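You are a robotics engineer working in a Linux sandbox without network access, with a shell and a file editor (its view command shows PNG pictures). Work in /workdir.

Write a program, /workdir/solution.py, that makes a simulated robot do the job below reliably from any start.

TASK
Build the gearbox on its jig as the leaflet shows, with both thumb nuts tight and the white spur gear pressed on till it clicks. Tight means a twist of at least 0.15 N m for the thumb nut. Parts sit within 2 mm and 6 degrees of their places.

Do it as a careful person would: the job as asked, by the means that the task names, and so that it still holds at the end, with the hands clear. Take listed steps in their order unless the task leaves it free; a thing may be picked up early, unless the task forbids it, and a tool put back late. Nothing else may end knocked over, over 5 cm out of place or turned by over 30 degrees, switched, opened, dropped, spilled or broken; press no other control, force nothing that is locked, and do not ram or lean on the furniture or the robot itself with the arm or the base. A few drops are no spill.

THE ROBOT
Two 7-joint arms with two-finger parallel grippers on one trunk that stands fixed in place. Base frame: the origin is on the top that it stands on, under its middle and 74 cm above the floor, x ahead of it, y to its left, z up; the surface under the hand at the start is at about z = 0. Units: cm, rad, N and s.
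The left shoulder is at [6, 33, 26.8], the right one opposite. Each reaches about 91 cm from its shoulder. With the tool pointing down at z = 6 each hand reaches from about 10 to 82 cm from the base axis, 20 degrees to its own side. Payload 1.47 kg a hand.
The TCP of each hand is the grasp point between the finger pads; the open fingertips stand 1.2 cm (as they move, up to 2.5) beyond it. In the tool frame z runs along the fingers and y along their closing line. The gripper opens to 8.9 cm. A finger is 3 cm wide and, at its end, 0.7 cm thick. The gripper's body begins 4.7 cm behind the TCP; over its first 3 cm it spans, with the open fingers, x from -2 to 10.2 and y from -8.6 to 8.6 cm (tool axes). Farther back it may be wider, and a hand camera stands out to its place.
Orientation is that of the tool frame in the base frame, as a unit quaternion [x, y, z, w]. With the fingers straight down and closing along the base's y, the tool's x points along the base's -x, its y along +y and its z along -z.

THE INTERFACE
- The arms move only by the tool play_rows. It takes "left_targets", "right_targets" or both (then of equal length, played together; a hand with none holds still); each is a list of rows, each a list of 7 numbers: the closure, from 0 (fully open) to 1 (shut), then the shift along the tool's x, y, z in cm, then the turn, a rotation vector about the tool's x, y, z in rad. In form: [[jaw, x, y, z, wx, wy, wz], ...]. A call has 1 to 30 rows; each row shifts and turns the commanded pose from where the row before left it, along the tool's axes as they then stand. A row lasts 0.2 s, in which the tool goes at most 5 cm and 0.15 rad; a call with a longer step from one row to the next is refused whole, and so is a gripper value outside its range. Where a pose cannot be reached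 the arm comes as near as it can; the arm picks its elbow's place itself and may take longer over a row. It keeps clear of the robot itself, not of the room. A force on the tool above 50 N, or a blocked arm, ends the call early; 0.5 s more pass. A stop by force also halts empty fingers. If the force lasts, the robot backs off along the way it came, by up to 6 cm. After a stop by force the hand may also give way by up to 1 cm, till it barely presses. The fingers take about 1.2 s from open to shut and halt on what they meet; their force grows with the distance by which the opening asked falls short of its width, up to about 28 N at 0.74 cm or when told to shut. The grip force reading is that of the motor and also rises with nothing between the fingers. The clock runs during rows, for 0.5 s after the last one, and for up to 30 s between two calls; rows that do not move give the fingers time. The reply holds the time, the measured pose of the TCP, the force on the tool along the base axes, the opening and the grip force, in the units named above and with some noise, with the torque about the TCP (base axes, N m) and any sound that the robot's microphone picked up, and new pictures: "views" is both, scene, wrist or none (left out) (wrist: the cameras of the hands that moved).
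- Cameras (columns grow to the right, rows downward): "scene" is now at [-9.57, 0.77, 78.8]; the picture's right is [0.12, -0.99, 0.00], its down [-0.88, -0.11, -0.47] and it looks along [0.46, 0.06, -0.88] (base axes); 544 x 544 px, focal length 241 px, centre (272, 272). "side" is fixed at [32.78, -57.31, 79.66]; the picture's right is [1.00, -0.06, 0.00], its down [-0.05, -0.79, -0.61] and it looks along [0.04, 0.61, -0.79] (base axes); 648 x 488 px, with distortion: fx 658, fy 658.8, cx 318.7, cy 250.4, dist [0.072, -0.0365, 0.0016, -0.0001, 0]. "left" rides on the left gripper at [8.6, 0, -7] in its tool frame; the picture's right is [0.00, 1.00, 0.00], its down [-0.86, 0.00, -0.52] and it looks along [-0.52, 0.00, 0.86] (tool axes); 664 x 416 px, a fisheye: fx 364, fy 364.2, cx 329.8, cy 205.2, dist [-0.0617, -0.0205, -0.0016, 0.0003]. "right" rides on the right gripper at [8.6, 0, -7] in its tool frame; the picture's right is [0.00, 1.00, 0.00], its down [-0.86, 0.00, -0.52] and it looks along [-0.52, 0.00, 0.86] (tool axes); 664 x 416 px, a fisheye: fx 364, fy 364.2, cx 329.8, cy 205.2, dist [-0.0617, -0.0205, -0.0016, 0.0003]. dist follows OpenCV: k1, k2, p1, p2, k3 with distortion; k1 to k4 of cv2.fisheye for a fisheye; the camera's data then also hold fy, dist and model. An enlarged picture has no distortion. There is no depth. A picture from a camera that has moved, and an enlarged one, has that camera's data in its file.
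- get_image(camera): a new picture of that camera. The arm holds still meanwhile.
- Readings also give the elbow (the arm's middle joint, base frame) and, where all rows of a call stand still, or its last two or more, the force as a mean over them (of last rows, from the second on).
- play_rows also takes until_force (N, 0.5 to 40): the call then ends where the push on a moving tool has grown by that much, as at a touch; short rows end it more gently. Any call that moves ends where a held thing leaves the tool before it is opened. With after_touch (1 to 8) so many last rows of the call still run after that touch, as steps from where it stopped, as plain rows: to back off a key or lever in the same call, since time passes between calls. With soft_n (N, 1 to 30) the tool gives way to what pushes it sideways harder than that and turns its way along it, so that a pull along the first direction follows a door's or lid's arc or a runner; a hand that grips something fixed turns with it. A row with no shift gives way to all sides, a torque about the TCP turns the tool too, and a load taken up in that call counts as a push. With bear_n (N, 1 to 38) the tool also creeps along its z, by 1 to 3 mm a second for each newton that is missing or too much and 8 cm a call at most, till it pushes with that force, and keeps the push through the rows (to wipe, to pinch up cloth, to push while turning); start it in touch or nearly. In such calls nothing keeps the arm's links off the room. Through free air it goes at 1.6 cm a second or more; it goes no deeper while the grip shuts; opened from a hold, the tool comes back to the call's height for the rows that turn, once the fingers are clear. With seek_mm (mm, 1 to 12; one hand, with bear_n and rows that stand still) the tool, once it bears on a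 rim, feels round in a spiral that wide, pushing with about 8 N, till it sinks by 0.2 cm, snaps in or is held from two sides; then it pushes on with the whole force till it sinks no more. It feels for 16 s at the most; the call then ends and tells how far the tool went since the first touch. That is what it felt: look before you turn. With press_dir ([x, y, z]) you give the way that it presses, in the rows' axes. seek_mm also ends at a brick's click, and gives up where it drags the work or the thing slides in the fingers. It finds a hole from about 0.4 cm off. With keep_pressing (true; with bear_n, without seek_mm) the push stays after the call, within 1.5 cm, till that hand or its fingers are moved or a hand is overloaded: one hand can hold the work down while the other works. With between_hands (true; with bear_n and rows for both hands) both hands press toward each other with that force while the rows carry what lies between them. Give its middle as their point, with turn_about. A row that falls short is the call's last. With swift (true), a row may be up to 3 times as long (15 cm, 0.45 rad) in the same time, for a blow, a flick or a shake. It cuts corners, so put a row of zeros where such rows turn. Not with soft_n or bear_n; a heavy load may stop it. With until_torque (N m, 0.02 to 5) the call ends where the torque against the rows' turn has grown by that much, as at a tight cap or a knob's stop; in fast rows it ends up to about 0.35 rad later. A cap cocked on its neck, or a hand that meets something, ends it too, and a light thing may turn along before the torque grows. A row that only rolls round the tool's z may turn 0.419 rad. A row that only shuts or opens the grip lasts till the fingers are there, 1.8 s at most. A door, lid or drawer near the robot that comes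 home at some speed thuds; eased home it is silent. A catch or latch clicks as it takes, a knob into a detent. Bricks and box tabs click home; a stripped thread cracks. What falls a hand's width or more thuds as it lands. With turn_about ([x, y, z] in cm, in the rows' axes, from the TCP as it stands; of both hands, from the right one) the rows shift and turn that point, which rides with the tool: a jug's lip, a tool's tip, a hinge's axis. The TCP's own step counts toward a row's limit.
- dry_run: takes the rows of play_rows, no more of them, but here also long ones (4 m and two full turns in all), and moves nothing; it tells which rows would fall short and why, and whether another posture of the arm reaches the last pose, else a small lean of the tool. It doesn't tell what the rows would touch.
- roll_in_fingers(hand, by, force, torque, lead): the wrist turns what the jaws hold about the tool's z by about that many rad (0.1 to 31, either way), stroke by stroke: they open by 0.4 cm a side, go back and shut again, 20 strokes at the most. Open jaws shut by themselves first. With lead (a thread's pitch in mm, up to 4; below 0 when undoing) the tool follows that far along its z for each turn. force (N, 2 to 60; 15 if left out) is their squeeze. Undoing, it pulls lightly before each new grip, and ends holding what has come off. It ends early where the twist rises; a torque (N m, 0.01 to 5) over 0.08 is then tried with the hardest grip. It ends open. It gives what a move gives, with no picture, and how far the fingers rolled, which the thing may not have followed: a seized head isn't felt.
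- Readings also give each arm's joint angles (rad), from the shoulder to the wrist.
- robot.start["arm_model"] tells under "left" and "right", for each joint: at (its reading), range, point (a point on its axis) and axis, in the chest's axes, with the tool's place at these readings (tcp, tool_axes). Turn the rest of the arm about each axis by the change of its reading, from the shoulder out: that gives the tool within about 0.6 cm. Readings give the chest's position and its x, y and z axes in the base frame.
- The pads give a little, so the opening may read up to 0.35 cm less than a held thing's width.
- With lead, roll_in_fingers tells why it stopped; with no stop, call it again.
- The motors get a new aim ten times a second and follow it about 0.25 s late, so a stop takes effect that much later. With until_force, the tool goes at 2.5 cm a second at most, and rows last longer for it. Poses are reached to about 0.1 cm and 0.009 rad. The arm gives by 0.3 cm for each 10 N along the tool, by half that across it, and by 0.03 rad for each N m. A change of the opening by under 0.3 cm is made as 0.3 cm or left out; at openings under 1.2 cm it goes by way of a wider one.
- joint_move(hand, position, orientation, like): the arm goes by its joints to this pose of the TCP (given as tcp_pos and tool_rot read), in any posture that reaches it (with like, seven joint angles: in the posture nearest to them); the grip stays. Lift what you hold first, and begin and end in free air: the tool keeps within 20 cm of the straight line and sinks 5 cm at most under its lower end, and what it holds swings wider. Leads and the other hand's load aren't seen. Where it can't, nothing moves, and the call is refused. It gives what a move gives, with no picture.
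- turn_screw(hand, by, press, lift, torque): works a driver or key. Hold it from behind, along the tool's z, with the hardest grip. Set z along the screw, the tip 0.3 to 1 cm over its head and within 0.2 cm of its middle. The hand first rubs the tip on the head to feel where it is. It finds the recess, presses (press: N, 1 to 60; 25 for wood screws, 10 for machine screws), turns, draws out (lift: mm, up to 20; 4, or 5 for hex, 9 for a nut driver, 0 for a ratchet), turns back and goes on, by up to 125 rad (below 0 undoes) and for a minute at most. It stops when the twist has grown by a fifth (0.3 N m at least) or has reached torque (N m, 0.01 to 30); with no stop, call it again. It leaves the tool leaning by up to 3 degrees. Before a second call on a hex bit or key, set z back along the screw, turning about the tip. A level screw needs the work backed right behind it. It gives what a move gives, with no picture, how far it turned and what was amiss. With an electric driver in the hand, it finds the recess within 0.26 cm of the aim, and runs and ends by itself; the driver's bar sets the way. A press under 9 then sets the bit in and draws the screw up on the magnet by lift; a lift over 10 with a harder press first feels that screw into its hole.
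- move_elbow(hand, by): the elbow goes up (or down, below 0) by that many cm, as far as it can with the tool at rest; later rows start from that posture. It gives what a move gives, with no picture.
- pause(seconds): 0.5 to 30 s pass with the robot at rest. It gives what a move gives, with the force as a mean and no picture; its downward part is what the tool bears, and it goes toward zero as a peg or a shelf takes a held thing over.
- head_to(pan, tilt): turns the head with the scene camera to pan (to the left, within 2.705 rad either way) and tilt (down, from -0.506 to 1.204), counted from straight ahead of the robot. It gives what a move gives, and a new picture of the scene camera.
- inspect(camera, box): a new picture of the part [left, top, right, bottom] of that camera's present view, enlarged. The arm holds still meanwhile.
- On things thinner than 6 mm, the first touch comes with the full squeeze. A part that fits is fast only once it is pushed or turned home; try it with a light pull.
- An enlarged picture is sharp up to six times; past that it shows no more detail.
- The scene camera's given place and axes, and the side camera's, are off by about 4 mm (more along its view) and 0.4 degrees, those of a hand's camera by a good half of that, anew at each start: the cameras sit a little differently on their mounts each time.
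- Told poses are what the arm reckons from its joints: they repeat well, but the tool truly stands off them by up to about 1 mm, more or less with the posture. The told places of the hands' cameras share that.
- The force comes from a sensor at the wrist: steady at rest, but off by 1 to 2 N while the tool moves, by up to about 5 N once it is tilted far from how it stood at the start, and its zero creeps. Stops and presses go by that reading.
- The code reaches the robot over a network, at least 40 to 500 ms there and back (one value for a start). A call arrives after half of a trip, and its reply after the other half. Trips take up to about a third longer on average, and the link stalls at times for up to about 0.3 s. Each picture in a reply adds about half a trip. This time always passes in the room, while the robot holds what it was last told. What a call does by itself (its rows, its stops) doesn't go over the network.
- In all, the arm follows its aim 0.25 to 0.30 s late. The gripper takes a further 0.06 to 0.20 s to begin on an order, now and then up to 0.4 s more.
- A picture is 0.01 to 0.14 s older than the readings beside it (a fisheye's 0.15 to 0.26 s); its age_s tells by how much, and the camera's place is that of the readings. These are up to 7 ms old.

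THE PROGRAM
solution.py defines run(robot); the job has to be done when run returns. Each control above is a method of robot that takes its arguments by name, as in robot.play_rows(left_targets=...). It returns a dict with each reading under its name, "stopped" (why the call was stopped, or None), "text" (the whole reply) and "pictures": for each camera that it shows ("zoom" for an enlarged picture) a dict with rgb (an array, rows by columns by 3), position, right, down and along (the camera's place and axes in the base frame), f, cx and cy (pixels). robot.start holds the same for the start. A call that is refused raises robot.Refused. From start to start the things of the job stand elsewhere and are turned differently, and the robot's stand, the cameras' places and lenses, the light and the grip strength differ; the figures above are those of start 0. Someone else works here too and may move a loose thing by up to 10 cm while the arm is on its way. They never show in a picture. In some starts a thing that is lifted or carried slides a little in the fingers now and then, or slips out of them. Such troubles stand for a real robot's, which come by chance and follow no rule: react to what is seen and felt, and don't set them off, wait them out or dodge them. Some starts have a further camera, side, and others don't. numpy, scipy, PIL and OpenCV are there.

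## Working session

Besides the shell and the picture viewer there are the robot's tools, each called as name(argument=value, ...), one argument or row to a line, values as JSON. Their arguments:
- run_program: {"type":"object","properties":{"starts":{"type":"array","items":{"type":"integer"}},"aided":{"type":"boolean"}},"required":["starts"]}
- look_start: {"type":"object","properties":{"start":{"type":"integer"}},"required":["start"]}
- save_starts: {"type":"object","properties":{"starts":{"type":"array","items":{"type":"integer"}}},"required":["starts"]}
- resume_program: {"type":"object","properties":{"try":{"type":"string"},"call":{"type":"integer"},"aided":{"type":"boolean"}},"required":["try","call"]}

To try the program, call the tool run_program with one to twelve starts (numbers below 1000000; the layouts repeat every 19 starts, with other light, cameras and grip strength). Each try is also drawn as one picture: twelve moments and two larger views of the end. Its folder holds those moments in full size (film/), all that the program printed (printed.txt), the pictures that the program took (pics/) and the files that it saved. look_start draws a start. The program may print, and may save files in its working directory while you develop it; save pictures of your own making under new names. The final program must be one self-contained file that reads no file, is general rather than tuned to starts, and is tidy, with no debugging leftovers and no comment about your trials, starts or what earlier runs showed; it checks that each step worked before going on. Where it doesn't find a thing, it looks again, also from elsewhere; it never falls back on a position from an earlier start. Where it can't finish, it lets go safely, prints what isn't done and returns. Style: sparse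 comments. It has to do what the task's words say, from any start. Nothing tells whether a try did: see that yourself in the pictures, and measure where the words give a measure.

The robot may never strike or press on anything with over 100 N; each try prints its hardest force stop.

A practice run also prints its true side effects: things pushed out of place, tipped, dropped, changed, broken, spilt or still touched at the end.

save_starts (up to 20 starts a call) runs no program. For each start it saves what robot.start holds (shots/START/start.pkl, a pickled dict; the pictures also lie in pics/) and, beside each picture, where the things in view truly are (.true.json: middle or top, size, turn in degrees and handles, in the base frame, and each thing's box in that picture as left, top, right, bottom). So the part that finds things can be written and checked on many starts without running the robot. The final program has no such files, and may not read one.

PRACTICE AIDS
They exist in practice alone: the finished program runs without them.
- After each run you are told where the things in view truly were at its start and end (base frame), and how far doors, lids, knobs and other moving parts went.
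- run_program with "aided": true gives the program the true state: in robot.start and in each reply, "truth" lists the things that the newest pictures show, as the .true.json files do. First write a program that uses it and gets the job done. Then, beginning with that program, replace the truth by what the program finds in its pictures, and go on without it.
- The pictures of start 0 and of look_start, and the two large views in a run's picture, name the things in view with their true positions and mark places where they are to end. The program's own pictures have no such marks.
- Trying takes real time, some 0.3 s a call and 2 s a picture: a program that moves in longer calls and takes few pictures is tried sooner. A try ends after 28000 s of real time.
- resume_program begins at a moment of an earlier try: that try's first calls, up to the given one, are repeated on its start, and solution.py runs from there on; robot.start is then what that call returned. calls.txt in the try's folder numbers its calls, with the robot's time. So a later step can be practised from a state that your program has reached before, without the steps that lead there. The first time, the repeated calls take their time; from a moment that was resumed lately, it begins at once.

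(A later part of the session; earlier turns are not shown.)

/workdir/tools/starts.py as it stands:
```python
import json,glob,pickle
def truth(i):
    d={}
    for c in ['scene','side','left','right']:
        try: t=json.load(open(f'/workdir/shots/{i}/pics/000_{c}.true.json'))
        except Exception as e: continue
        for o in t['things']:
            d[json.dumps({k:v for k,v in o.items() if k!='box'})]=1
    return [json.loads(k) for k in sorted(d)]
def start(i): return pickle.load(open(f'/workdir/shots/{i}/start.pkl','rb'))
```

```bash
cd /workdir; d=$(ls -d runs/* | tail -1); echo $d; cat $d/printed.txt
```

```text
runs/003_start0
 t 1.9 p [32.97  3.98 19.99] err [-0.03 -0.02 -0.01] rerr [-0.004  0.     0.   ] f [-0.2 -0.2  0.2] w 8.88 q [ 9.020e-01 -5.000e-03  3.800e-02  2.131e+00 -2.000e-03  1.019e+00
 -2.199e+00] elbow [9.02, -28.9, 56.11]
Traceback (most recent call last):
  File "solution.py", line 49, in run
    a.go([33,4,20],down(0)); a.log(); shot('j0'); shot('j0z',[130,60,530,310])
                                      ~~~~^^^^^^
  File "solution.py", line 48, in shot
    keep(name,r); print(name,round(time.time()-t,2),r['time'])
                                                    ~^^^^^^^^
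KeyError: 'time'
```

```bash
cd /workdir; python3 -c "
import pickle
r=pickle.load(open('runs/003_start0/j0.pkl','rb')); print({k:v for k,v in r.items() if k!='pictures'})"
sed -i "s/keep(name,r); print(name,round(time.time()-t,2),r\['time'\])/r['last']=a.r; keep(name,r); print(name,round(time.time()-t,2))/" dev/e1.py; sed -i '1a np.set_printoptions(suppress=True,linewidth=200)' dev/lib0.py; cat dev/lib0.py dev/e1.py > solution.py
```

```text
{'stopped': None, 'text': 'taken', 'taken': '', 'truth': [{'name': 'gearbox bearing', 'centre': [19.7, 23.8, 1.7], 'size': [2.2, 2.2, 0.7], 'yaw': -77.0, 'tilt': 0, 'foot_top_z': [1.3, 2.0]}, {'name': 'gearbox bearing', 'centre': [24.4, 24.9, 1.7], 'size': [2.2, 2.2, 0.7], 'yaw': -77.0, 'tilt': 0, 'foot_top_z': [1.3, 2.0]}, {'name': 'gearbox bearing', 'centre': [29.0, 26.0, 1.7], 'size': [2.2, 2.2, 0.7], 'yaw': -77.0, 'tilt': 0, 'foot_top_z': [1.3, 2.0]}, {'name': 'gearbox bearing', 'centre': [20.8, 19.1, 1.7], 'size': [2.2, 2.2, 0.7], 'yaw': -77.0, 'tilt': 0, 'foot_top_z': [1.3, 2.0]}, {'name': 'gearbox bearing', 'centre': [25.5, 20.2, 1.7], 'size': [2.2, 2.2, 0.7], 'yaw': -77.0, 'tilt': 0, 'foot_top_z': [1.3, 2.0]}, {'name': 'gearbox bearing', 'centre': [30.2, 21.3, 1.7], 'size': [2.2, 2.2, 0.7], 'yaw': -77.0, 'tilt': 0, 'foot_top_z': [1.3, 2.0]}, {'name': 'output gear', 'centre': [20.3, 3.3, 2.1], 'size': [5.3, 5.4, 4.2], 'yaw': -2.0, 'tilt': 0, 'foot_top_z': [0.0, 4.2]}, {'name': 'idler gear', 'centre': [37.2, -3.7, 2.1], 'size': [5.3, 5.4, 4.2], 'yaw': 74.0, 'tilt': 0, 'foot_top_z': [0.0, 4.2]}, {'name': 'input gear', 'centre': [37.4, 17.9, 2.6], 'size': [2.4, 2.3, 5.2], 'yaw': -68.0, 'tilt': 0, 'foot_top_z': [0.0, 5.2]}, {'name': 'top plate', 'centre': [44.8, 1.7, 0.5], 'size': [17.6, 4.4, 0.9], 'yaw': -106.0, 'tilt': 0, 'foot_top_z':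 [0.0, 0.9]}, {'name': 'thumb nut', 'centre': [44.9, 17.2, 0.6], 'size': [2.0, 2.0, 1.2], 'yaw': -42.0, 'tilt': 0, 'foot_top_z': [0.0, 1.2]}, {'name': 'thumb nut', 'centre': [41.0, -20.5, 0.6], 'size': [2.0, 2.0, 1.2], 'yaw': -2.0, 'tilt': 0, 'foot_top_z': [0.0, 1.2]}, {'name': 'spur gear', 'centre': [39.1, -19.0, 2.0], 'size': [4.7, 4.7, 1.6], 'yaw': 19.0, 'tilt': 0, 'foot_top_z': [1.2, 2.8]}, {'name': 'bearing board', 'centre': [24.9, 22.5, 0.8], 'size': [8.4, 13.4, 1.6], 'yaw': -77.0, 'tilt': 0, 'foot_top_z': [0.0, 1.7]}, {'name': 'gear block', 'centre': [30.8, -17.2, 0.6], 'size': [13.2, 13.2, 1.2], 'yaw': -104.0, 'tilt': 0, 'foot_top_z': [0.0, 1.2]}, {'name': 'gearbox leaflet', 'centre': [62.4, 14.7, 13.3], 'size': [42.0, 19.3, 26.5], 'yaw': -88.0, 'tilt': 0, 'foot_top_z': [0.0, 26.5]}]}
```

run_program(
  starts=[0],
)

```text
start 0: the program ran to its end; ended at 112 s after 86 calls; force stops 0; side effects: none; picture: runs/004_start0/film.png
truly, at the start (base frame, cm): gearbox bearing middle [19.7, 23.8, 1.7], turned -77.0 degrees; gearbox bearing middle [24.4, 24.9, 1.7], turned -77.0 degrees; gearbox bearing middle [29.0, 26.0, 1.7], turned -77.0 degrees; gearbox bearing middle [20.8, 19.1, 1.7], turned -77.0 degrees; gearbox bearing middle [25.5, 20.2, 1.7], turned -77.0 degrees; gearbox bearing middle [30.2, 21.3, 1.7], turned -77.0 degrees; output gear middle [20.3, 3.3, 2.1], turned -2.0 degrees; idler gear middle [37.2, -3.7, 2.1], turned 74.0 degrees; input gear middle [37.4, 17.9, 2.6], turned -68.0 degrees; top plate middle [44.8, 1.7, 0.5], turned -106.0 degrees; thumb nut middle [44.9, 17.2, 0.6], turned -42.0 degrees; thumb nut middle [41.0, -20.5, 0.6], turned -2.0 degrees; spur gear middle [39.1, -19.0, 2.0], turned 19.0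 degrees; gear block middle [30.8, -17.2, 0.6], turned -104.0 degrees; bearing board middle [24.9, 22.5, 0.8], turned -77.0 degrees; gearbox leaflet middle [62.4, 14.7, 13.3], turned -88.0 degrees
truly, at the end (base frame, cm): gearbox bearing middle [19.7, 23.8, 1.7], turned -77.0 degrees; gearbox bearing middle [24.4, 24.9, 1.7], turned -77.0 degrees; gearbox bearing middle [29.0, 26.0, 1.7], turned -77.0 degrees; gearbox bearing middle [20.8, 19.1, 1.7], turned -77.0 degrees; gearbox bearing middle [25.5, 20.2, 1.7], turned -77.0 degrees; gearbox bearing middle [30.2, 21.3, 1.7], turned -77.0 degrees; output gear middle [20.3, 3.3, 2.1], turned -2.0 degrees; idler gear middle [37.2, -3.7, 2.1], turned 74.0 degrees; input gear middle [37.4, 17.9, 2.6], turned -68.0 degrees; top plate middle [44.8, 1.7, 0.5], turned -106.0 degrees; thumb nut middle [44.9, 17.2, 0.6], turned -42.0 degrees; thumb nut middle [41.0, -20.5, 0.6], turned -2.0 degrees; spur gear middle [39.1, -19.0, 2.0], turned 19.0 degrees; bearing board middle [24.9, 22.5, 0.8], turned -77.0 degrees; gearbox leaflet middle [62.4, 14.7, 13.3], turned -88.0 degrees; gear block middle [30.8, -17.2, 0.6], turned -104.0 degrees
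 [-0.006 -0.003 -1.348] f [-0.4 -0.6  0.4] w 6.67 q [ 0.344  1.646  1.656  1.922 -1.607  1.679 -1.103] elbow [31.81, -18.19, 25.11]
fing25 1.46
touch 0.50 t 67.8 p [11.23 18.74  3.63] err [-0.77 30.74  3.63] rerr [-0.006 -0.003 -1.348] f [-0.2  0.   0.4] w 4.39 q [ 0.344  1.644  1.655  1.922 -1.607  1.677 -1.103] elbow [31.81, -18.2, 25.1]
["right joints allow a turn about the tool's z of: [0.873, -1.92]"]
 t 68.9 p [11.22 18.75  3.65] err [-0.78 30.75  3.65] rerr [-0.005 -0.002 -1.348] f [-0.2 -0.1  0.2] w 4.39 q [ 0.344  1.644  1.655  1.923 -1.607  1.677 -1.103] elbow [31.81, -18.2, 25.1]
fing50 1.48
touch 0.65 t 78.2 p [11.18 18.76  3.67] err [-0.82 30.76  3.67] rerr [-0.006 -0.003 -1.348] f [-0.1 -0.3  0.5] w 3.07 q [ 0.344  1.644  1.656  1.922 -1.607  1.679 -1.103] elbow [31.79, -18.2, 25.11]
["right joints allow a turn about the tool's z of: [0.873, -1.92]"]
 t 79.4 p [11.17 18.77  3.69] err [-0.83 30.77  3.69] rerr [-0.005 -0.002 -1.348] f [-0.3 -0.2  0.5] w 3.07 q [ 0.344  1.644  1.656  1.922 -1.607  1.679 -1.101] elbow [31.79, -18.2, 25.11]
fing65 1.41
touch 0.75 t 88.4 p [11.17 18.75  3.71] err [-0.83 30.75  3.71] rerr [-0.006 -0.003 -1.348] f [-0.5 -0.5  0.1] w 2.21 q [ 0.344  1.642  1.655  1.923 -1.606  1.677 -1.101] elbow [31.8, -18.2, 25.19]
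["right joints allow a turn about the tool's z of: [0.873, -1.92]"]
 t 89.7 p [11.16 18.76  3.73] err [-0.84 30.76  3.73] rerr [-0.005 -0.002 -1.348] f [-0.4 -0.4  0.1] w 2.21 q [ 0.344  1.642  1.656  1.923 -1.606  1.677 -1.101] elbow [31.8, -18.2, 25.19]
fing75 1.56
touch 0.90 t 98.9 p [11.15 18.78  3.71] err [-0.85 30.78  3.71] rerr [-0.006 -0.003 -1.348] f [-0.5 -0.5  0.5] w 0.79 q [ 0.346  1.644  1.656  1.922 -1.607  1.681 -1.101] elbow [31.82, -18.21, 25.1]
["right joints allow a turn about the tool's z of: [0.873, -1.92]"]
 t 100.1 p [11.14 18.78  3.73] err [-0.86 30.78  3.73] rerr [-0.006 -0.003 -1.348] f [-0.5 -0.4  0.4] w 0.79 q [ 0.346  1.644  1.658  1.922 -1.607  1.681 -1.101] elbow [31.82, -18.21, 25.1]
fing90 1.46
touch 1.00 t 109.4 p [11.18 18.73  3.69] err [-0.82 30.73  3.69] rerr [-0.006 -0.003 -1.348] f [-0.1 -0.2  0. ] w 0.0 q [ 0.344  1.646  1.658  1.923 -1.609  1.682 -1.101] elbow [31.81, -18.19, 25.1]
["right joints allow a turn about the tool's z of: [0.873, -1.92]"]
 t 110.5 p [11.16 18.74  3.71] err [-0.84 30.74  3.71] rerr [-0.006 -0.003 -1.348] f [-0.2 -0.6  0.1] w 0.0 q [ 0.344  1.646  1.658  1.923 -1.609  1.682 -1.101] elbow [31.81, -18.19, 25.1]
fing100 1.42
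103.3439953327179
```

```bash
cd /workdir; d=$(ls -d runs/* | tail -1); echo $d; cat $d/printed.txt
```

```text
runs/004_start0
 t 1.9 p [32.97  3.94 20.06] err [-0.03 -0.06  0.06] rerr [-0.002  0.     0.   ] f [-0.1 -0.4  0.7] w 8.88 q [ 0.902 -0.009  0.038  2.133 -0.002  1.019 -2.199] elbow [8.9, -28.9, 56.1]
j0 1.61
j0z 1.27
 t 3.7 p [30.96  3.99 12.03] err [-0.04 -0.01  0.03] rerr [0. 0. 0.] f [-0.1  0.   0. ] w 8.88 q [ 0.911  0.077  0.066  2.286 -0.007  0.78  -2.159] elbow [10.3, -26.89, 55.61]
j1 1.25
j1z 1.19
 t 9.1 p [30.97  4.   12.03] err [-0.03  0.    0.03] rerr [0.001 0.001 0.   ] f [-0.4 -0.3  0.1] w 8.88 q [-0.407  1.086  1.648  2.19  -1.126  1.351 -2.96 ] elbow [31.69, -38.4, 40.8]
j2 1.71
j2z 1.27
 t 11.0 p [30.91  3.97 11.99] err [-0.09 -0.03 -0.01] rerr [-0.     0.002 -1.34 ] f [-0.6  0.2  0.5] w 8.88 q [-0.225  1.834  1.969  2.161 -1.58   2.042 -3.063] elbow [35.22, -34.71, 21.08]
j3 1.77
j3z 1.21
['right hand out of reach, approached as far as the arm can: row 3 (row 3: joint 7 at its end (1 is at the shoulder); short by 0.1 cm and 0.122 rad)', "right joints allow a turn about the tool's z of: [6.109, 0.0]"]
out t 19.0 p [27.99 13.26  9.99] err [ 6.69  9.96 -0.01] rerr [-0.006 -0.002 -1.34 ] f [ 0.  -0.4  0.6] w 8.88 q [ 0.007  1.595  1.785  1.922 -1.515  1.785  0.131] elbow [35.28, -27.71, 27.21]
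out 1.56
outz 1.25
idl t 21.3 p [25.01 -4.81 10.05] err [-13.19  -1.11   0.05] rerr [-0.002  0.002 -1.34 ] f [-0.1 -0.2  0.1] w 8.88 q [-0.583  1.716  1.859  2.539 -1.412  1.854  0.159] elbow [33.2, -44.9, 24.0]
idl 1.58
idlz 1.11
inp t 23.7 p [46.11 -0.03 10.  ] err [  7.71 -17.93   0.  ] rerr [-0.009  0.002 -1.338] f [-0.4 -0.2  0.3] w 8.88 q [-0.401  1.646  1.819  1.892 -1.559  1.834 -0.318] elbow [34.99, -39.8, 25.88]
inp 1.38
inpz 1.19
brg t 25.9 p [45.61 12.09 10.  ] err [19.11 -8.11  0.  ] rerr [-0.004 -0.    -1.338] f [-0.2 -0.2  0. ] w 8.88 q [-0.016  1.587  1.792  1.529 -1.595  1.796 -0.293] elbow [35.4, -28.31, 27.5]
brg 1.44
brgz 1.18
spur t 29.4 p [ 10.62 -10.24  10.05] err [-29.48   8.76   0.05] rerr [ 0.002 -0.002 -1.34 ] f [-0.3  0.   0.2] w 8.88 q [-0.539  1.752  1.939  2.885 -1.26   1.84   0.552] elbow [33.5, -43.81, 23.39]
spur 1.46
spurz 1.19
plate t 31.9 p [31.5  -8.3   9.98] err [-11.5  -10.    -0.02] rerr [-0.006 -0.    -1.34 ] f [-0.2 -0.4  0.2] w 8.88 q [-0.745  1.717  1.852  2.489 -1.429  1.861 -0.058] elbow [30.9, -49.09, 23.98]
plate 1.68
platez 1.13
nut t 33.9 p [46.81 -5.71 10.07] err [  2.81 -22.91   0.07] rerr [-0.009  0.002 -1.338] f [-0.6  0.1  0.1] w 8.88 q [-0.574  1.656  1.824  2.005 -1.538  1.841 -0.377] elbow [33.41, -44.61, 25.59]
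nut 1.32
nutz 1.0
 t 39.0 p [11.09 18.73  9.96] err [-0.91 30.73 -0.04] rerr [-0.006 -0.003 -1.348] f [-0.2 -0.2  0.4] w 8.88 q [ 0.368  1.581  1.775  1.894 -1.511  1.772 -1.1  ] elbow [31.5, -17.58, 27.6]
touch 0.00 t 46.9 p [11.11 18.71  3.64] err [-0.89 30.71  3.64] rerr [-0.005 -0.002 -1.348] f [-0.2 -0.3  0.3] w 8.88 q [ 0.344  1.656  1.662  1.925 -1.614  1.688 -1.101] elbow [31.81, -18.21, 24.8]
["right joints allow a turn about the tool's z of: [0.873, -1.92]"]
 t 48.0 p [11.11 18.71  3.64] err [-0.89 30.71  3.64] rerr [-0.005 -0.002 -1.348] f [ 0.  -0.3  0.2] w 8.88 q [ 0.344  1.656  1.662  1.925 -1.614  1.688 -1.101] elbow [31.81, -18.21, 24.8]
fing0 1.57
touch 0.25 t 57.3 p [11.19 18.78  3.66] err [-0.81 30.78  3.66] rerr [-0.006 -0.003 -1.348] f [-0.2 -0.6  0.6] w 6.67 q [ 0.344  1.646  1.656  1.922 -1.607  1.679 -1.103] elbow [31.81, -18.19, 25.11]
["right joints allow a turn about the tool's z of: [0.873, -1.92]"]
 t 58.5 p [11.18 18.78  3.68] err [-0.82 30.78  3.68] rerr [-0.006 -0.003 -1.348] f [-0.4 -0.6  0.4] w 6.67 q [ 0.344  1.646  1.656  1.922 -1.607  1.679 -1.103] elbow [31.81, -18.19, 25.11]
fing25 1.46
touch 0.50 t 67.8 p [11.23 18.74  3.63] err [-0.77 30.74  3.63] rerr [-0.006 -0.003 -1.348] f [-0.2  0.   0.4] w 4.39 q [ 0.344  1.644  1.655  1.922 -1.607  1.677 -1.103] elbow [31.81, -18.2, 25.1]
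["right joints allow a turn about the tool's z of: [0.873, -1.92]"]
 t 68.9 p [11.22 18.75  3.65] err [-0.78 30.75  3.65] rerr [-0.005 -0.002 -1.348] f [-0.2 -0.1  0.2] w 4.39 q [ 0.344  1.644  1.655  1.923 -1.607  1.677 -1.103] elbow [31.81, -18.2, 25.1]
fing50 1.48
touch 0.65 t 78.2 p [11.18 18.76  3.67] err [-0.82 30.76  3.67] rerr [-0.006 -0.003 -1.348] f [-0.1 -0.3  0.5] w 3.07 q [ 0.344  1.644  1.656  1.922 -1.607  1.679 -1.103] elbow [31.79, -18.2, 25.11]
["right joints allow a turn about the tool's z of: [0.873, -1.92]"]
 t 79.4 p [11.17 18.77  3.69] err [-0.83 30.77  3.69] rerr [-0.005 -0.002 -1.348] f [-0.3 -0.2  0.5] w 3.07 q [ 0.344  1.644  1.656  1.922 -1.607  1.679 -1.101] elbow [31.79, -18.2, 25.11]
fing65 1.41
touch 0.75 t 88.4 p [11.17 18.75  3.71] err [-0.83 30.75  3.71] rerr [-0.006 -0.003 -1.348] f [-0.5 -0.5  0.1] w 2.21 q [ 0.344  1.642  1.655  1.923 -1.606  1.677 -1.101] elbow [31.8, -18.2, 25.19]
["right joints allow a turn about the tool's z of: [0.873, -1.92]"]
 t 89.7 p [11.16 18.76  3.73] err [-0.84 30.76  3.73] rerr [-0.005 -0.002 -1.348] f [-0.4 -0.4  0.1] w 2.21 q [ 0.344  1.642  1.656  1.923 -1.606  1.677 -1.101] elbow [31.8, -18.2, 25.19]
fing75 1.56
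touch 0.90 t 98.9 p [11.15 18.78  3.71] err [-0.85 30.78  3.71] rerr [-0.006 -0.003 -1.348] f [-0.5 -0.5  0.5] w 0.79 q [ 0.346  1.644  1.656  1.922 -1.607  1.681 -1.101] elbow [31.82, -18.21, 25.1]
["right joints allow a turn about the tool's z of: [0.873, -1.92]"]
 t 100.1 p [11.14 18.78  3.73] err [-0.86 30.78  3.73] rerr [-0.006 -0.003 -1.348] f [-0.5 -0.4  0.4] w 0.79 q [ 0.346  1.644  1.658  1.922 -1.607  1.681 -1.101] elbow [31.82, -18.21, 25.1]
fing90 1.46
touch 1.00 t 109.4 p [11.18 18.73  3.69] err [-0.82 30.73  3.69] rerr [-0.006 -0.003 -1.348] f [-0.1 -0.2  0. ] w 0.0 q [ 0.344  1.646  1.658  1.923 -1.609  1.682 -1.101] elbow [31.81, -18.19, 25.1]
["right joints allow a turn about the tool's z of: [0.873, -1.92]"]
 t 110.5 p [11.16 18.74  3.71] err [-0.84 30.74  3.71] rerr [-0.006 -0.003 -1.348] f [-0.2 -0.6  0.1] w 0.0 q [ 0.344  1.646  1.658  1.923 -1.609  1.682 -1.101] elbow [31.81, -18.19, 25.1]
fing100 1.42
103.3439953327179
```

```bash
cd /workdir; cat > tools/mont.py <<'E'
import sys,pickle,cv2,numpy as np
def load(f):
    if f.endswith('.pkl'):
        r=pickle.load(open(f,'rb')); p=r['pictures'] if 'pictures' in r else {'x':r}
        return cv2.cvtColor(list(p.values())[0]['rgb'],cv2.COLOR_RGB2BGR)
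    return cv2.imread(f)
def mont(ims,cols,names=None,scale=1):
    h=max(i.shape[0] for i in ims); w=max(i.shape[1] for i in ims)
    out=np.zeros((h*((len(ims)+cols-1)//cols),w*cols,3),np.uint8)
    for k,im in enumerate(ims):
        y,x=k//cols*h,k%cols*w; out[y:y+im.shape[0],x:x+im.shape[1]]=im
        if names: cv2.putText(out,str(names[k]),(x+3,y+int(16/scale)),0,0.5/scale,(0,0,255),max(1,int(1.5/scale)))
    return cv2.resize(out,None,fx=scale,fy=scale,interpolation=cv2.INTER_AREA) if scale!=1 else out
if __name__=='__main__':
    out,cols,scale=sys.argv[1],int(sys.argv[2]),float(sys.argv[3]); fs=sys.argv[4:]
    cv2.imwrite(out,mont([load(f) for f in fs],cols,[f.split('/')[-1].rsplit('.',1)[0] for f in fs],scale))
E
d=runs/004_start0; python3 tools/mont.py view/a.png 2 1 $d/j0.pkl $d/j0z.pkl $d/j1.pkl $d/j1z.pkl $d/j2.pkl $d/j2z.pkl; python3 -c "
import pickle
for n in ['j0','j0z','j1z']:
    r=pickle.load(open('$d/'+n+'.pkl','rb')); print(r['text'],{k:v for k,v in list(r['pictures'].values())[0].items() if k!='rgb'})"
```

```text
taken {'position': array([24.44,  3.88, 27.07]), 'right': array([-3.e-04,  1.e+00, -8.e-04]), 'down': array([8.560e-01, 6.000e-04, 5.171e-01]), 'along': array([ 5.171e-01, -5.000e-04, -8.560e-01]), 'f': 364.0, 'cx': 329.8, 'cy': 205.2, 'fy': 364.2, 'dist': array([-0.0617, -0.0205, -0.0016,  0.0003]), 'model': 'fisheye', 'age_s': 0.198}
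1.33 times; it has an f, cx and cy of its own {'position': array([24.45,  3.87, 27.05]), 'right': array([-7.e-04,  1.e+00, -1.e-04]), 'down': array([8.561e-01, 6.000e-04, 5.168e-01]), 'along': array([ 5.168e-01,  2.000e-04, -8.561e-01]), 'f': 483.2, 'cx': 331.4, 'cy': 369.2, 'age_s': 0.19}
1.33 times; it has an f, cx and cy of its own {'position': array([22.39,  3.89, 19.03]), 'right': array([-8.e-04,  1.e+00, -1.e-04]), 'down': array([8.563e-01, 8.000e-04, 5.165e-01]), 'along': array([ 5.165e-01,  3.000e-04, -8.563e-01]), 'f': 483.3, 'cx': 331.3, 'cy': 295.3, 'age_s': 0.198}
```

View /workdir/view/a.png

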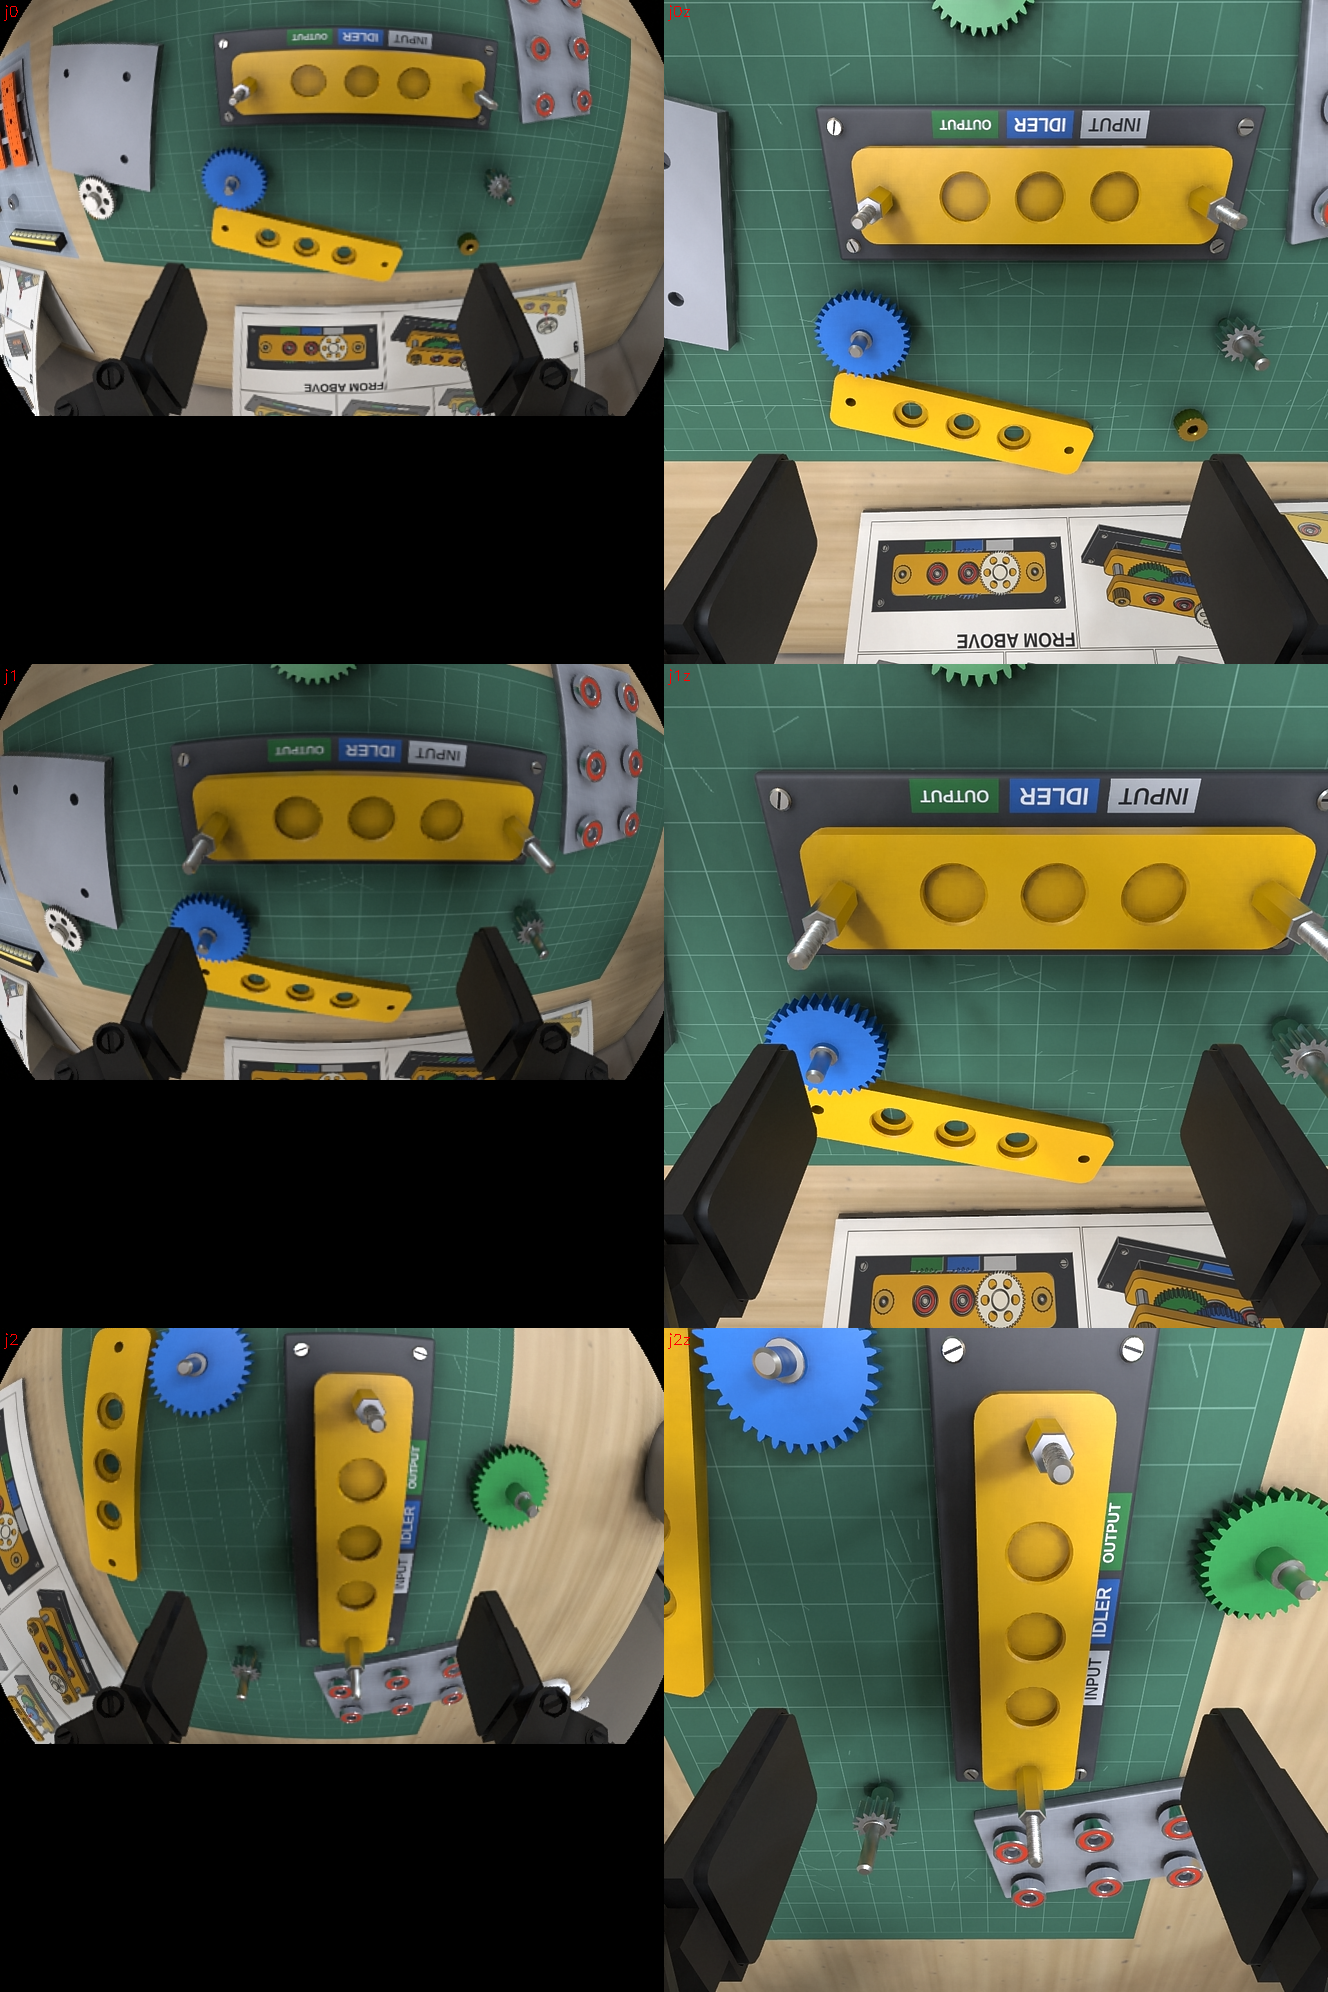

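```bash
cd /workdir; cat > dev/lib0.py <<'E'
import numpy as np, time, pickle
np.set_printoptions(suppress=True,linewidth=200)
from scipy.spatial.transform import Rotation as Rot
DOWN=np.diag([-1.,1,-1])
def rot(v): return Rot.from_rotvec(v).as_matrix()
def Rz(a): return rot([0,0,a])
def down(yaw): return Rz(yaw)@DOWN
def facing(a): return down(a-np.pi)
class Kin:
    def __init__(s,start,side):
        m=start['arm_model'][side]; s.at=np.array(m['at']); s.rng=np.array(m['range'])
        s.pt=np.array(m['point'])+start['chest position']; s.ax=np.array(m['axis']); s.ax/=np.linalg.norm(s.ax,axis=1)[:,None]
        s.tcp=np.array(m['tcp'])+start['chest position']; s.R0=Rot.from_matrix(np.array(m['tool_axes']).T).as_matrix()
    def fk(s,q):
        R=np.eye(3);t=np.zeros(3);P=[];A=[]
        for i in range(7):
            P.append(R@s.pt[i]+t);A.append(R@s.ax[i])
            Ri=rot(s.ax[i]*(q[i]-s.at[i])); t=t+R@(s.pt[i]-Ri@s.pt[i]); R=R@Ri
        return R@s.tcp+t,R@s.R0,np.array(P),np.array(A)
    def ik(s,p,R,q0,lock=2):
        q=np.array(q0,float)
        for it in range(60):
            pp,RR,P,A=s.fk(q); e=np.r_[(p-pp)/30,Rot.from_matrix(R@RR.T).as_rotvec()]
            if np.abs(e).max()<1e-4: return q
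            J=np.vstack([np.cross(A,pp-P).T/30,A.T]); J[:,lock]=0
            dq=J.T@np.linalg.solve(J@J.T+1e-4*np.eye(6),e); q+=dq*min(1,0.5/np.abs(dq).max())
            q[6]=(q[6]+np.pi)%(2*np.pi)-np.pi
        return None
class Arm:
    def __init__(s, robot, side):
        s.robot, s.side = robot, side; s.k=Kin(robot.start,side)
        s.jaw=0; s.read(robot.start); s.cp, s.cR = s.p.copy(), s.R.copy()
    def read(s, r):
        s.r=r; s.p=np.array(r[s.side+'_tcp_pos']); s.R=Rot.from_quat(r[s.side+'_tool_rot']).as_matrix()
        s.q=np.array(r[s.side+'_joint angles']); s.f=np.array(r[s.side+'_contact_force']); s.w=r[s.side+'_grip_width']
        s.tq=np.array(r[s.side+'_ft_torque'])
    def rows(s,p,R,step=4.0,turn=0.14,jaw=None):
        jaw=s.jaw if jaw is None else jaw
        w=Rot.from_matrix(s.cR.T@R).as_rotvec(); d=np.asarray(p)-s.cp
        n=max(1,int(np.ceil(max(np.linalg.norm(d)/step,np.linalg.norm(w)/turn))))
        out=[];Rc=s.cR.copy(); dR=Rot.from_rotvec(w/n).as_matrix()
        for i in range(n):
            out.append([jaw,*map(float,Rc.T@d/n),*map(float,w/n)]); Rc=Rc@dR
        return out
    def play(s,rows,**k):
        r=s.robot.play_rows(**{s.side+'_targets':rows},**k); s.read(r)
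        for row in rows:
            s.cp=s.cp+s.cR@np.array(row[1:4]); s.cR=s.cR@Rot.from_rotvec(row[4:]).as_matrix(); s.jaw=row[0]
        if r['stopped'] or 'out of reach' in r['text'] or 'bear_n' in k or 'soft_n' in k:
            s.cp,s.cR=s.p.copy(),s.R.copy(); print('  STOP',r['stopped'],extra(r))
        return r
    def go(s,p,R=None,step=4.0,jaw=None,**k):
        R=s.cR if R is None else R
        rows=s.rows(p,R,step,jaw=jaw)
        while rows:
            r=s.play(rows[:30],**k); rows=rows[30:]
            if r['stopped']: break
        return r
    def jump(s,p,R,q3=0):
        p=np.array(p,float); d=p-s.k.pt[0]; az=np.arctan2(d[1],d[0])
        q0=np.array([az if s.side=='right' else 0.77-az,0,q3,2.0,0,1.2,0])
        best=None
        for a1 in np.linspace(-3,3,25):
            q0[0]=a1; pp=s.k.fk(q0)[0]
            if best is None or np.linalg.norm(pp-p)<best[0]: best=(np.linalg.norm(pp-p),a1)
        q0[0]=best[1]; q=s.k.ik(p,R,q0)
        t=time.time()
        r=s.robot.joint_move(hand=s.side,position=[float(v) for v in p],orientation=[float(v) for v in Rot.from_matrix(R).as_quat()],like=[float(v) for v in q])
        s.read(r); s.cp,s.cR=p.copy(),R.copy(); print('jump want',np.round(q,3),'real',round(time.time()-t,1),extra(r), 'fkerr',np.round(s.k.fk(s.q)[0]-s.p,2))
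        return r
    def grip(s,jaw,**k): return s.play([[jaw,0,0,0,0,0,0]],**k)
    def log(s,tag=''):
        print(tag,'t',s.r['time'],'p',s.p,'err',np.round(s.p-s.cp,2),'rerr',np.round(Rot.from_matrix(s.R@s.cR.T).as_rotvec(),3),'f',s.f,'tq',s.tq,'w',s.w,'ff',s.r[s.side+'_finger_force'],'q',s.q)
    def box(s,p,half):
        C=s.p+s.R@np.array([8.6,0,-7]); M=s.R@np.array([[0,1,0],[-.856,0,-.517],[-.517,0,.856]]).T
        v=M.T@(np.array(p)-C); th=np.arctan2(np.hypot(v[0],v[1]),v[2]); td=th*(1-.0617*th**2-.0205*th**4)
        u=364*td*v[:2]/np.hypot(v[0],v[1])+[329.8,205.2]; h=364*half/np.linalg.norm(v)
        return [int(max(0,u[0]-h)),int(max(0,u[1]-h)),int(min(664,u[0]+h)),int(min(416,u[1]+h))]
    def shot(s,name,p=None,half=3):
        r=s.robot.get_image(camera=s.side) if p is None else s.robot.inspect(camera=s.side,box=s.box(p,half))
        r['last']=s.r; keep(name,r); return r
def keep(name,r):
    pickle.dump(r,open(name+'.pkl','wb'))
def extra(r):
    return [l for l in r['text'].split('\n') if not l.startswith(('time','left_','right_','chest','head pan')) and 'joints allow' not in l]
E
cat > dev/e2.py <<'E'
def run(robot):
    t0=time.time()
    a=Arm(robot,'right'); pi=np.pi
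    a.jump([40,-5,22],facing(pi/2)); a.log()
    for n,p,h in [('idl',[37.2,-3.7,2.1],3.5),('out',[20.3,3.3,2.1],3.5),('inp',[37.4,17.9,2.6],3),('brg',[25.5,20.2,1.7],2),('spur',[39.1,-19.0,2],3.5),('plate',[44.8,1.7,.9],4),('nut',[44.9,17.2,.6],1.6),('jig',[29.5,4.8,2.5],5),('post',[29.5,-2.8,5],3.5)]:
        p=np.array(p)
        for k,(az,back,z) in enumerate([(pi/2,2,8.5+p[2]*0.3),(0,8.6,13)]):
            R=facing(az)
            if k==0: a.go(a.cp*[1,1,0]+[0,0,13])
            a.jump(np.r_[p[:2]-R[:2,0]*back*k,13],R)
            if k==0: a.go(np.r_[p[:2]+R[:2,0]*back,10.5 if n in('jig','post') else z])
            a.log(n); a.shot(f'{n}{k}',p,h)
    a.jump([22,-8,10],facing(pi/2)); a.log()
    for jaw in (0,0.25,0.5,0.65,0.75,0.9,1.0):
        a.grip(jaw); a.grip(jaw)
        a.go([22,-8,3.2])
        r=a.go([22,-8,0.5],step=0.1,until_force=3); a.log('touch %.2f'%jaw)
        r=robot.pause(seconds=0.5); a.read(r); a.log()
        a.go([22,-8,4])
        a.shot('fing%d'%(jaw*100))
    print(time.time()-t0)
E
cat dev/lib0.py dev/e2.py > solution.py
```

```text
(no output)
```

run_program(
  starts=[0],
)

```text
start 0: the program crashed; ended at 18 s after 15 calls; force stops 0; side effects: none; picture: runs/005_start0/film.png
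truly, at the start (base frame, cm): gearbox bearing middle [19.7, 23.8, 1.7], turned -77.0 degrees; gearbox bearing middle [24.4, 24.9, 1.7], turned -77.0 degrees; gearbox bearing middle [29.0, 26.0, 1.7], turned -77.0 degrees; gearbox bearing middle [20.8, 19.1, 1.7], turned -77.0 degrees; gearbox bearing middle [25.5, 20.2, 1.7], turned -77.0 degrees; gearbox bearing middle [30.2, 21.3, 1.7], turned -77.0 degrees; output gear middle [20.3, 3.3, 2.1], turned -2.0 degrees; idler gear middle [37.2, -3.7, 2.1], turned 74.0 degrees; input gear middle [37.4, 17.9, 2.6], turned -68.0 degrees; top plate middle [44.8, 1.7, 0.5], turned -106.0 degrees; thumb nut middle [44.9, 17.2, 0.6], turned -42.0 degrees; thumb nut middle [41.0, -20.5, 0.6], turned -2.0 degrees; spur gear middle [39.1, -19.0, 2.0], turned 19.0 degrees; gear block middle [30.8, -17.2, 0.6], turned -104.0 degrees; bearing board middle [24.9, 22.5, 0.8], turned -77.0 degrees; gearbox leaflet middle [62.4, 14.7, 13.3], turned -88.0 degrees
truly, at the end (base frame, cm): gearbox bearing middle [19.7, 23.8, 1.7], turned -77.0 degrees; gearbox bearing middle [24.4, 24.9, 1.7], turned -77.0 degrees; gearbox bearing middle [29.0, 26.0, 1.7], turned -77.0 degrees; gearbox bearing middle [20.8, 19.1, 1.7], turned -77.0 degrees; gearbox bearing middle [25.5, 20.2, 1.7], turned -77.0 degrees; gearbox bearing middle [30.2, 21.3, 1.7], turned -77.0 degrees; output gear middle [20.3, 3.3, 2.1], turned -2.0 degrees; idler gear middle [37.2, -3.7, 2.1], turned 74.0 degrees; input gear middle [37.4, 17.9, 2.6], turned -68.0 degrees; top plate middle [44.8, 1.7, 0.5], turned -106.0 degrees; thumb nut middle [44.9, 17.2, 0.6], turned -42.0 degrees; thumb nut middle [41.0, -20.5, 0.6], turned -2.0 degrees; spur gear middle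 [39.1, -19.0, 2.0], turned 19.0 degrees; bearing board middle [24.9, 22.5, 0.8], turned -77.0 degrees; gear block middle [30.8, -17.2, 0.6], turned -104.0 degrees; gearbox leaflet middle [62.4, 14.7, 13.3], turned -88.0 degrees
jump want [ 0.689 -0.086  0.     2.161 -0.     1.066 -0.881] real 1.7 [] fkerr [-0.    0.07  0.04]
 t 2.8 p [39.97 -5.   22.04] err [-0.03  0.    0.04] rerr [-0.003 -0.    -0.003] f [-0.4 -0.2  0.4] tq [ 0.03 -0.05  0.  ] w 8.88 ff 0.0 q [ 0.709 -0.086 -0.017  2.159 -0.003  1.068 -0.874]
jump want [ 0.754  0.002  0.     2.343 -0.     0.796 -0.816] real 0.6 [] fkerr [-0.06 -0.01 -0.02]
idl t 6.2 p [37.23 -1.72  9.15] err [ 0.03 -0.02  0.02] rerr [-0.003 -0.    -0.001] f [-0.2 -0.3  0.4] tq [ 0.05 -0.03  0.  ] w 8.88 ff 0.0 q [ 0.742  0.124  0.045  2.325 -0.012  0.696 -0.773]
jump want [ 0.914 -0.183  0.     2.545 -0.     0.78   0.914] real 1.6 [] fkerr [ 0.03 -0.04  0.01]
idl t 9.2 p [28.59 -3.73 13.02] err [-0.01 -0.03  0.02] rerr [ 0.002  0.002 -0.002] f [-0.5 -0.3  0.2] tq [ 0.05 -0.08  0.  ] w 8.88 ff 0.1 q [ 0.866 -0.185  0.045  2.545  0.016  0.782  0.902]
jump want [ 1.196 -0.117  0.     2.476 -0.     0.782 -0.375] real 1.7 [] fkerr [-0.03 -0.02  0.01]
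out t 13.7 p [20.31  5.27  9.11] err [ 0.01 -0.03 -0.02] rerr [-0.001 -0.001  0.003] f [-0.1 -0.4  0.2] tq [ 0.06 -0.01  0.  ] w 8.88 ff 0.0 q [ 1.082  0.028  0.131  2.449 -0.009  0.667 -0.353]
jump want [ 1.415 -0.192  0.     2.553 -0.     0.78   1.415] real 1.8 [] fkerr [-0.03 -0.01 -0.02]
out t 16.9 p [11.73  3.3  12.98] err [ 0.03  0.   -0.02] rerr [ 0.004 -0.004  0.004] f [-0.3 -0.5  0.5] tq [ 0.06 -0.03  0.  ] w 8.88 ff 0.1 q [ 1.363 -0.194  0.054  2.557  0.009  0.775  1.407]
Traceback (most recent call last):
  File "solution.py", line 95, in run
    a.jump(np.r_[p[:2]-R[:2,0]*back*k,13],R)
    ~~~~~~^^^^^^^^^^^^^^^^^^^^^^^^^^^^^^^^^^
  File "solution.py", line 68, in jump
    r=s.robot.joint_move(hand=s.side,position=[float(v) for v in p],orientation=[float(v) for v in Rot.from_matrix(R).as_quat()],like=[float(v) for v in q])
Refused: it found no way there; nothing moved
```

```bash
cd /workdir; d=$(ls -d runs/* | tail -1); echo $d; cat $d/printed.txt
```

```text
runs/005_start0
jump want [ 0.689 -0.086  0.     2.161 -0.     1.066 -0.881] real 1.7 [] fkerr [-0.    0.07  0.04]
 t 2.8 p [39.97 -5.   22.04] err [-0.03  0.    0.04] rerr [-0.003 -0.    -0.003] f [-0.4 -0.2  0.4] tq [ 0.03 -0.05  0.  ] w 8.88 ff 0.0 q [ 0.709 -0.086 -0.017  2.159 -0.003  1.068 -0.874]
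jump want [ 0.754  0.002  0.     2.343 -0.     0.796 -0.816] real 0.6 [] fkerr [-0.06 -0.01 -0.02]
idl t 6.2 p [37.23 -1.72  9.15] err [ 0.03 -0.02  0.02] rerr [-0.003 -0.    -0.001] f [-0.2 -0.3  0.4] tq [ 0.05 -0.03  0.  ] w 8.88 ff 0.0 q [ 0.742  0.124  0.045  2.325 -0.012  0.696 -0.773]
jump want [ 0.914 -0.183  0.     2.545 -0.     0.78   0.914] real 1.6 [] fkerr [ 0.03 -0.04  0.01]
idl t 9.2 p [28.59 -3.73 13.02] err [-0.01 -0.03  0.02] rerr [ 0.002  0.002 -0.002] f [-0.5 -0.3  0.2] tq [ 0.05 -0.08  0.  ] w 8.88 ff 0.1 q [ 0.866 -0.185  0.045  2.545  0.016  0.782  0.902]
jump want [ 1.196 -0.117  0.     2.476 -0.     0.782 -0.375] real 1.7 [] fkerr [-0.03 -0.02  0.01]
out t 13.7 p [20.31  5.27  9.11] err [ 0.01 -0.03 -0.02] rerr [-0.001 -0.001  0.003] f [-0.1 -0.4  0.2] tq [ 0.06 -0.01  0.  ] w 8.88 ff 0.0 q [ 1.082  0.028  0.131  2.449 -0.009  0.667 -0.353]
jump want [ 1.415 -0.192  0.     2.553 -0.     0.78   1.415] real 1.8 [] fkerr [-0.03 -0.01 -0.02]
out t 16.9 p [11.73  3.3  12.98] err [ 0.03  0.   -0.02] rerr [ 0.004 -0.004  0.004] f [-0.3 -0.5  0.5] tq [ 0.06 -0.03  0.  ] w 8.88 ff 0.1 q [ 1.363 -0.194  0.054  2.557  0.009  0.775  1.407]
Traceback (most recent call last):
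  File "solution.py", line 95, in run
    a.jump(np.r_[p[:2]-R[:2,0]*back*k,13],R)
    ~~~~~~^^^^^^^^^^^^^^^^^^^^^^^^^^^^^^^^^^
  File "solution.py", line 68, in jump
    r=s.robot.joint_move(hand=s.side,position=[float(v) for v in p],orientation=[float(v) for v in Rot.from_matrix(R).as_quat()],like=[float(v) for v in q])
Refused: it found no way there; nothing moved
```

```bash
cd /workdir; cat > tools/top.py <<'E'
import sys; sys.path.insert(0,'/workdir/tools')
from starts import *; from mont import mont
import numpy as np,cv2
def proj(c,P):
    d=P-c['position']; x=d@c['right']; y=d@c['down']; z=d@c['along']
    return np.stack([c['f']*x/z+c['cx'],c['f']*y/z+c['cy']],-1)
def top(c,x0,x1,y0,y1,s,z=0):
    X,Y=np.meshgrid(np.arange(x1,x0,-1/s),np.arange(y1,y0,-1/s),indexing='ij')
    uv=proj(c,np.stack([X,Y,X*0+z],-1)).astype(np.float32)-0.5
    return cv2.remap(c['rgb'],uv[...,0],uv[...,1],cv2.INTER_CUBIC)
if __name__=='__main__':
    ims=[];ids=[0,1,2,3,8,11,12,16]
    for i in ids:
        c=start(i)['pictures']['scene']; s=3.5
        im=cv2.cvtColor(top(c,-30,95,-70,115,s),cv2.COLOR_RGB2BGR)
        for x in range(-20,95,20): cv2.line(im,(0,int((95-x)*s)),(2000,int((95-x)*s)),(0,0,255),1); cv2.putText(im,str(x),(0,int((95-x)*s)),0,.4,(0,255,255))
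        for y in range(-60,115,20): cv2.line(im,(int((115-y)*s),0),(int((115-y)*s),2000),(0,0,255),1); cv2.putText(im,str(y),(int((115-y)*s),30),0,.4,(0,255,255))
        ims.append(im)
    cv2.imwrite('/workdir/view/a.png',mont(ims,2,ids))
E
python3 tools/top.py
```

```text
(no output)
```

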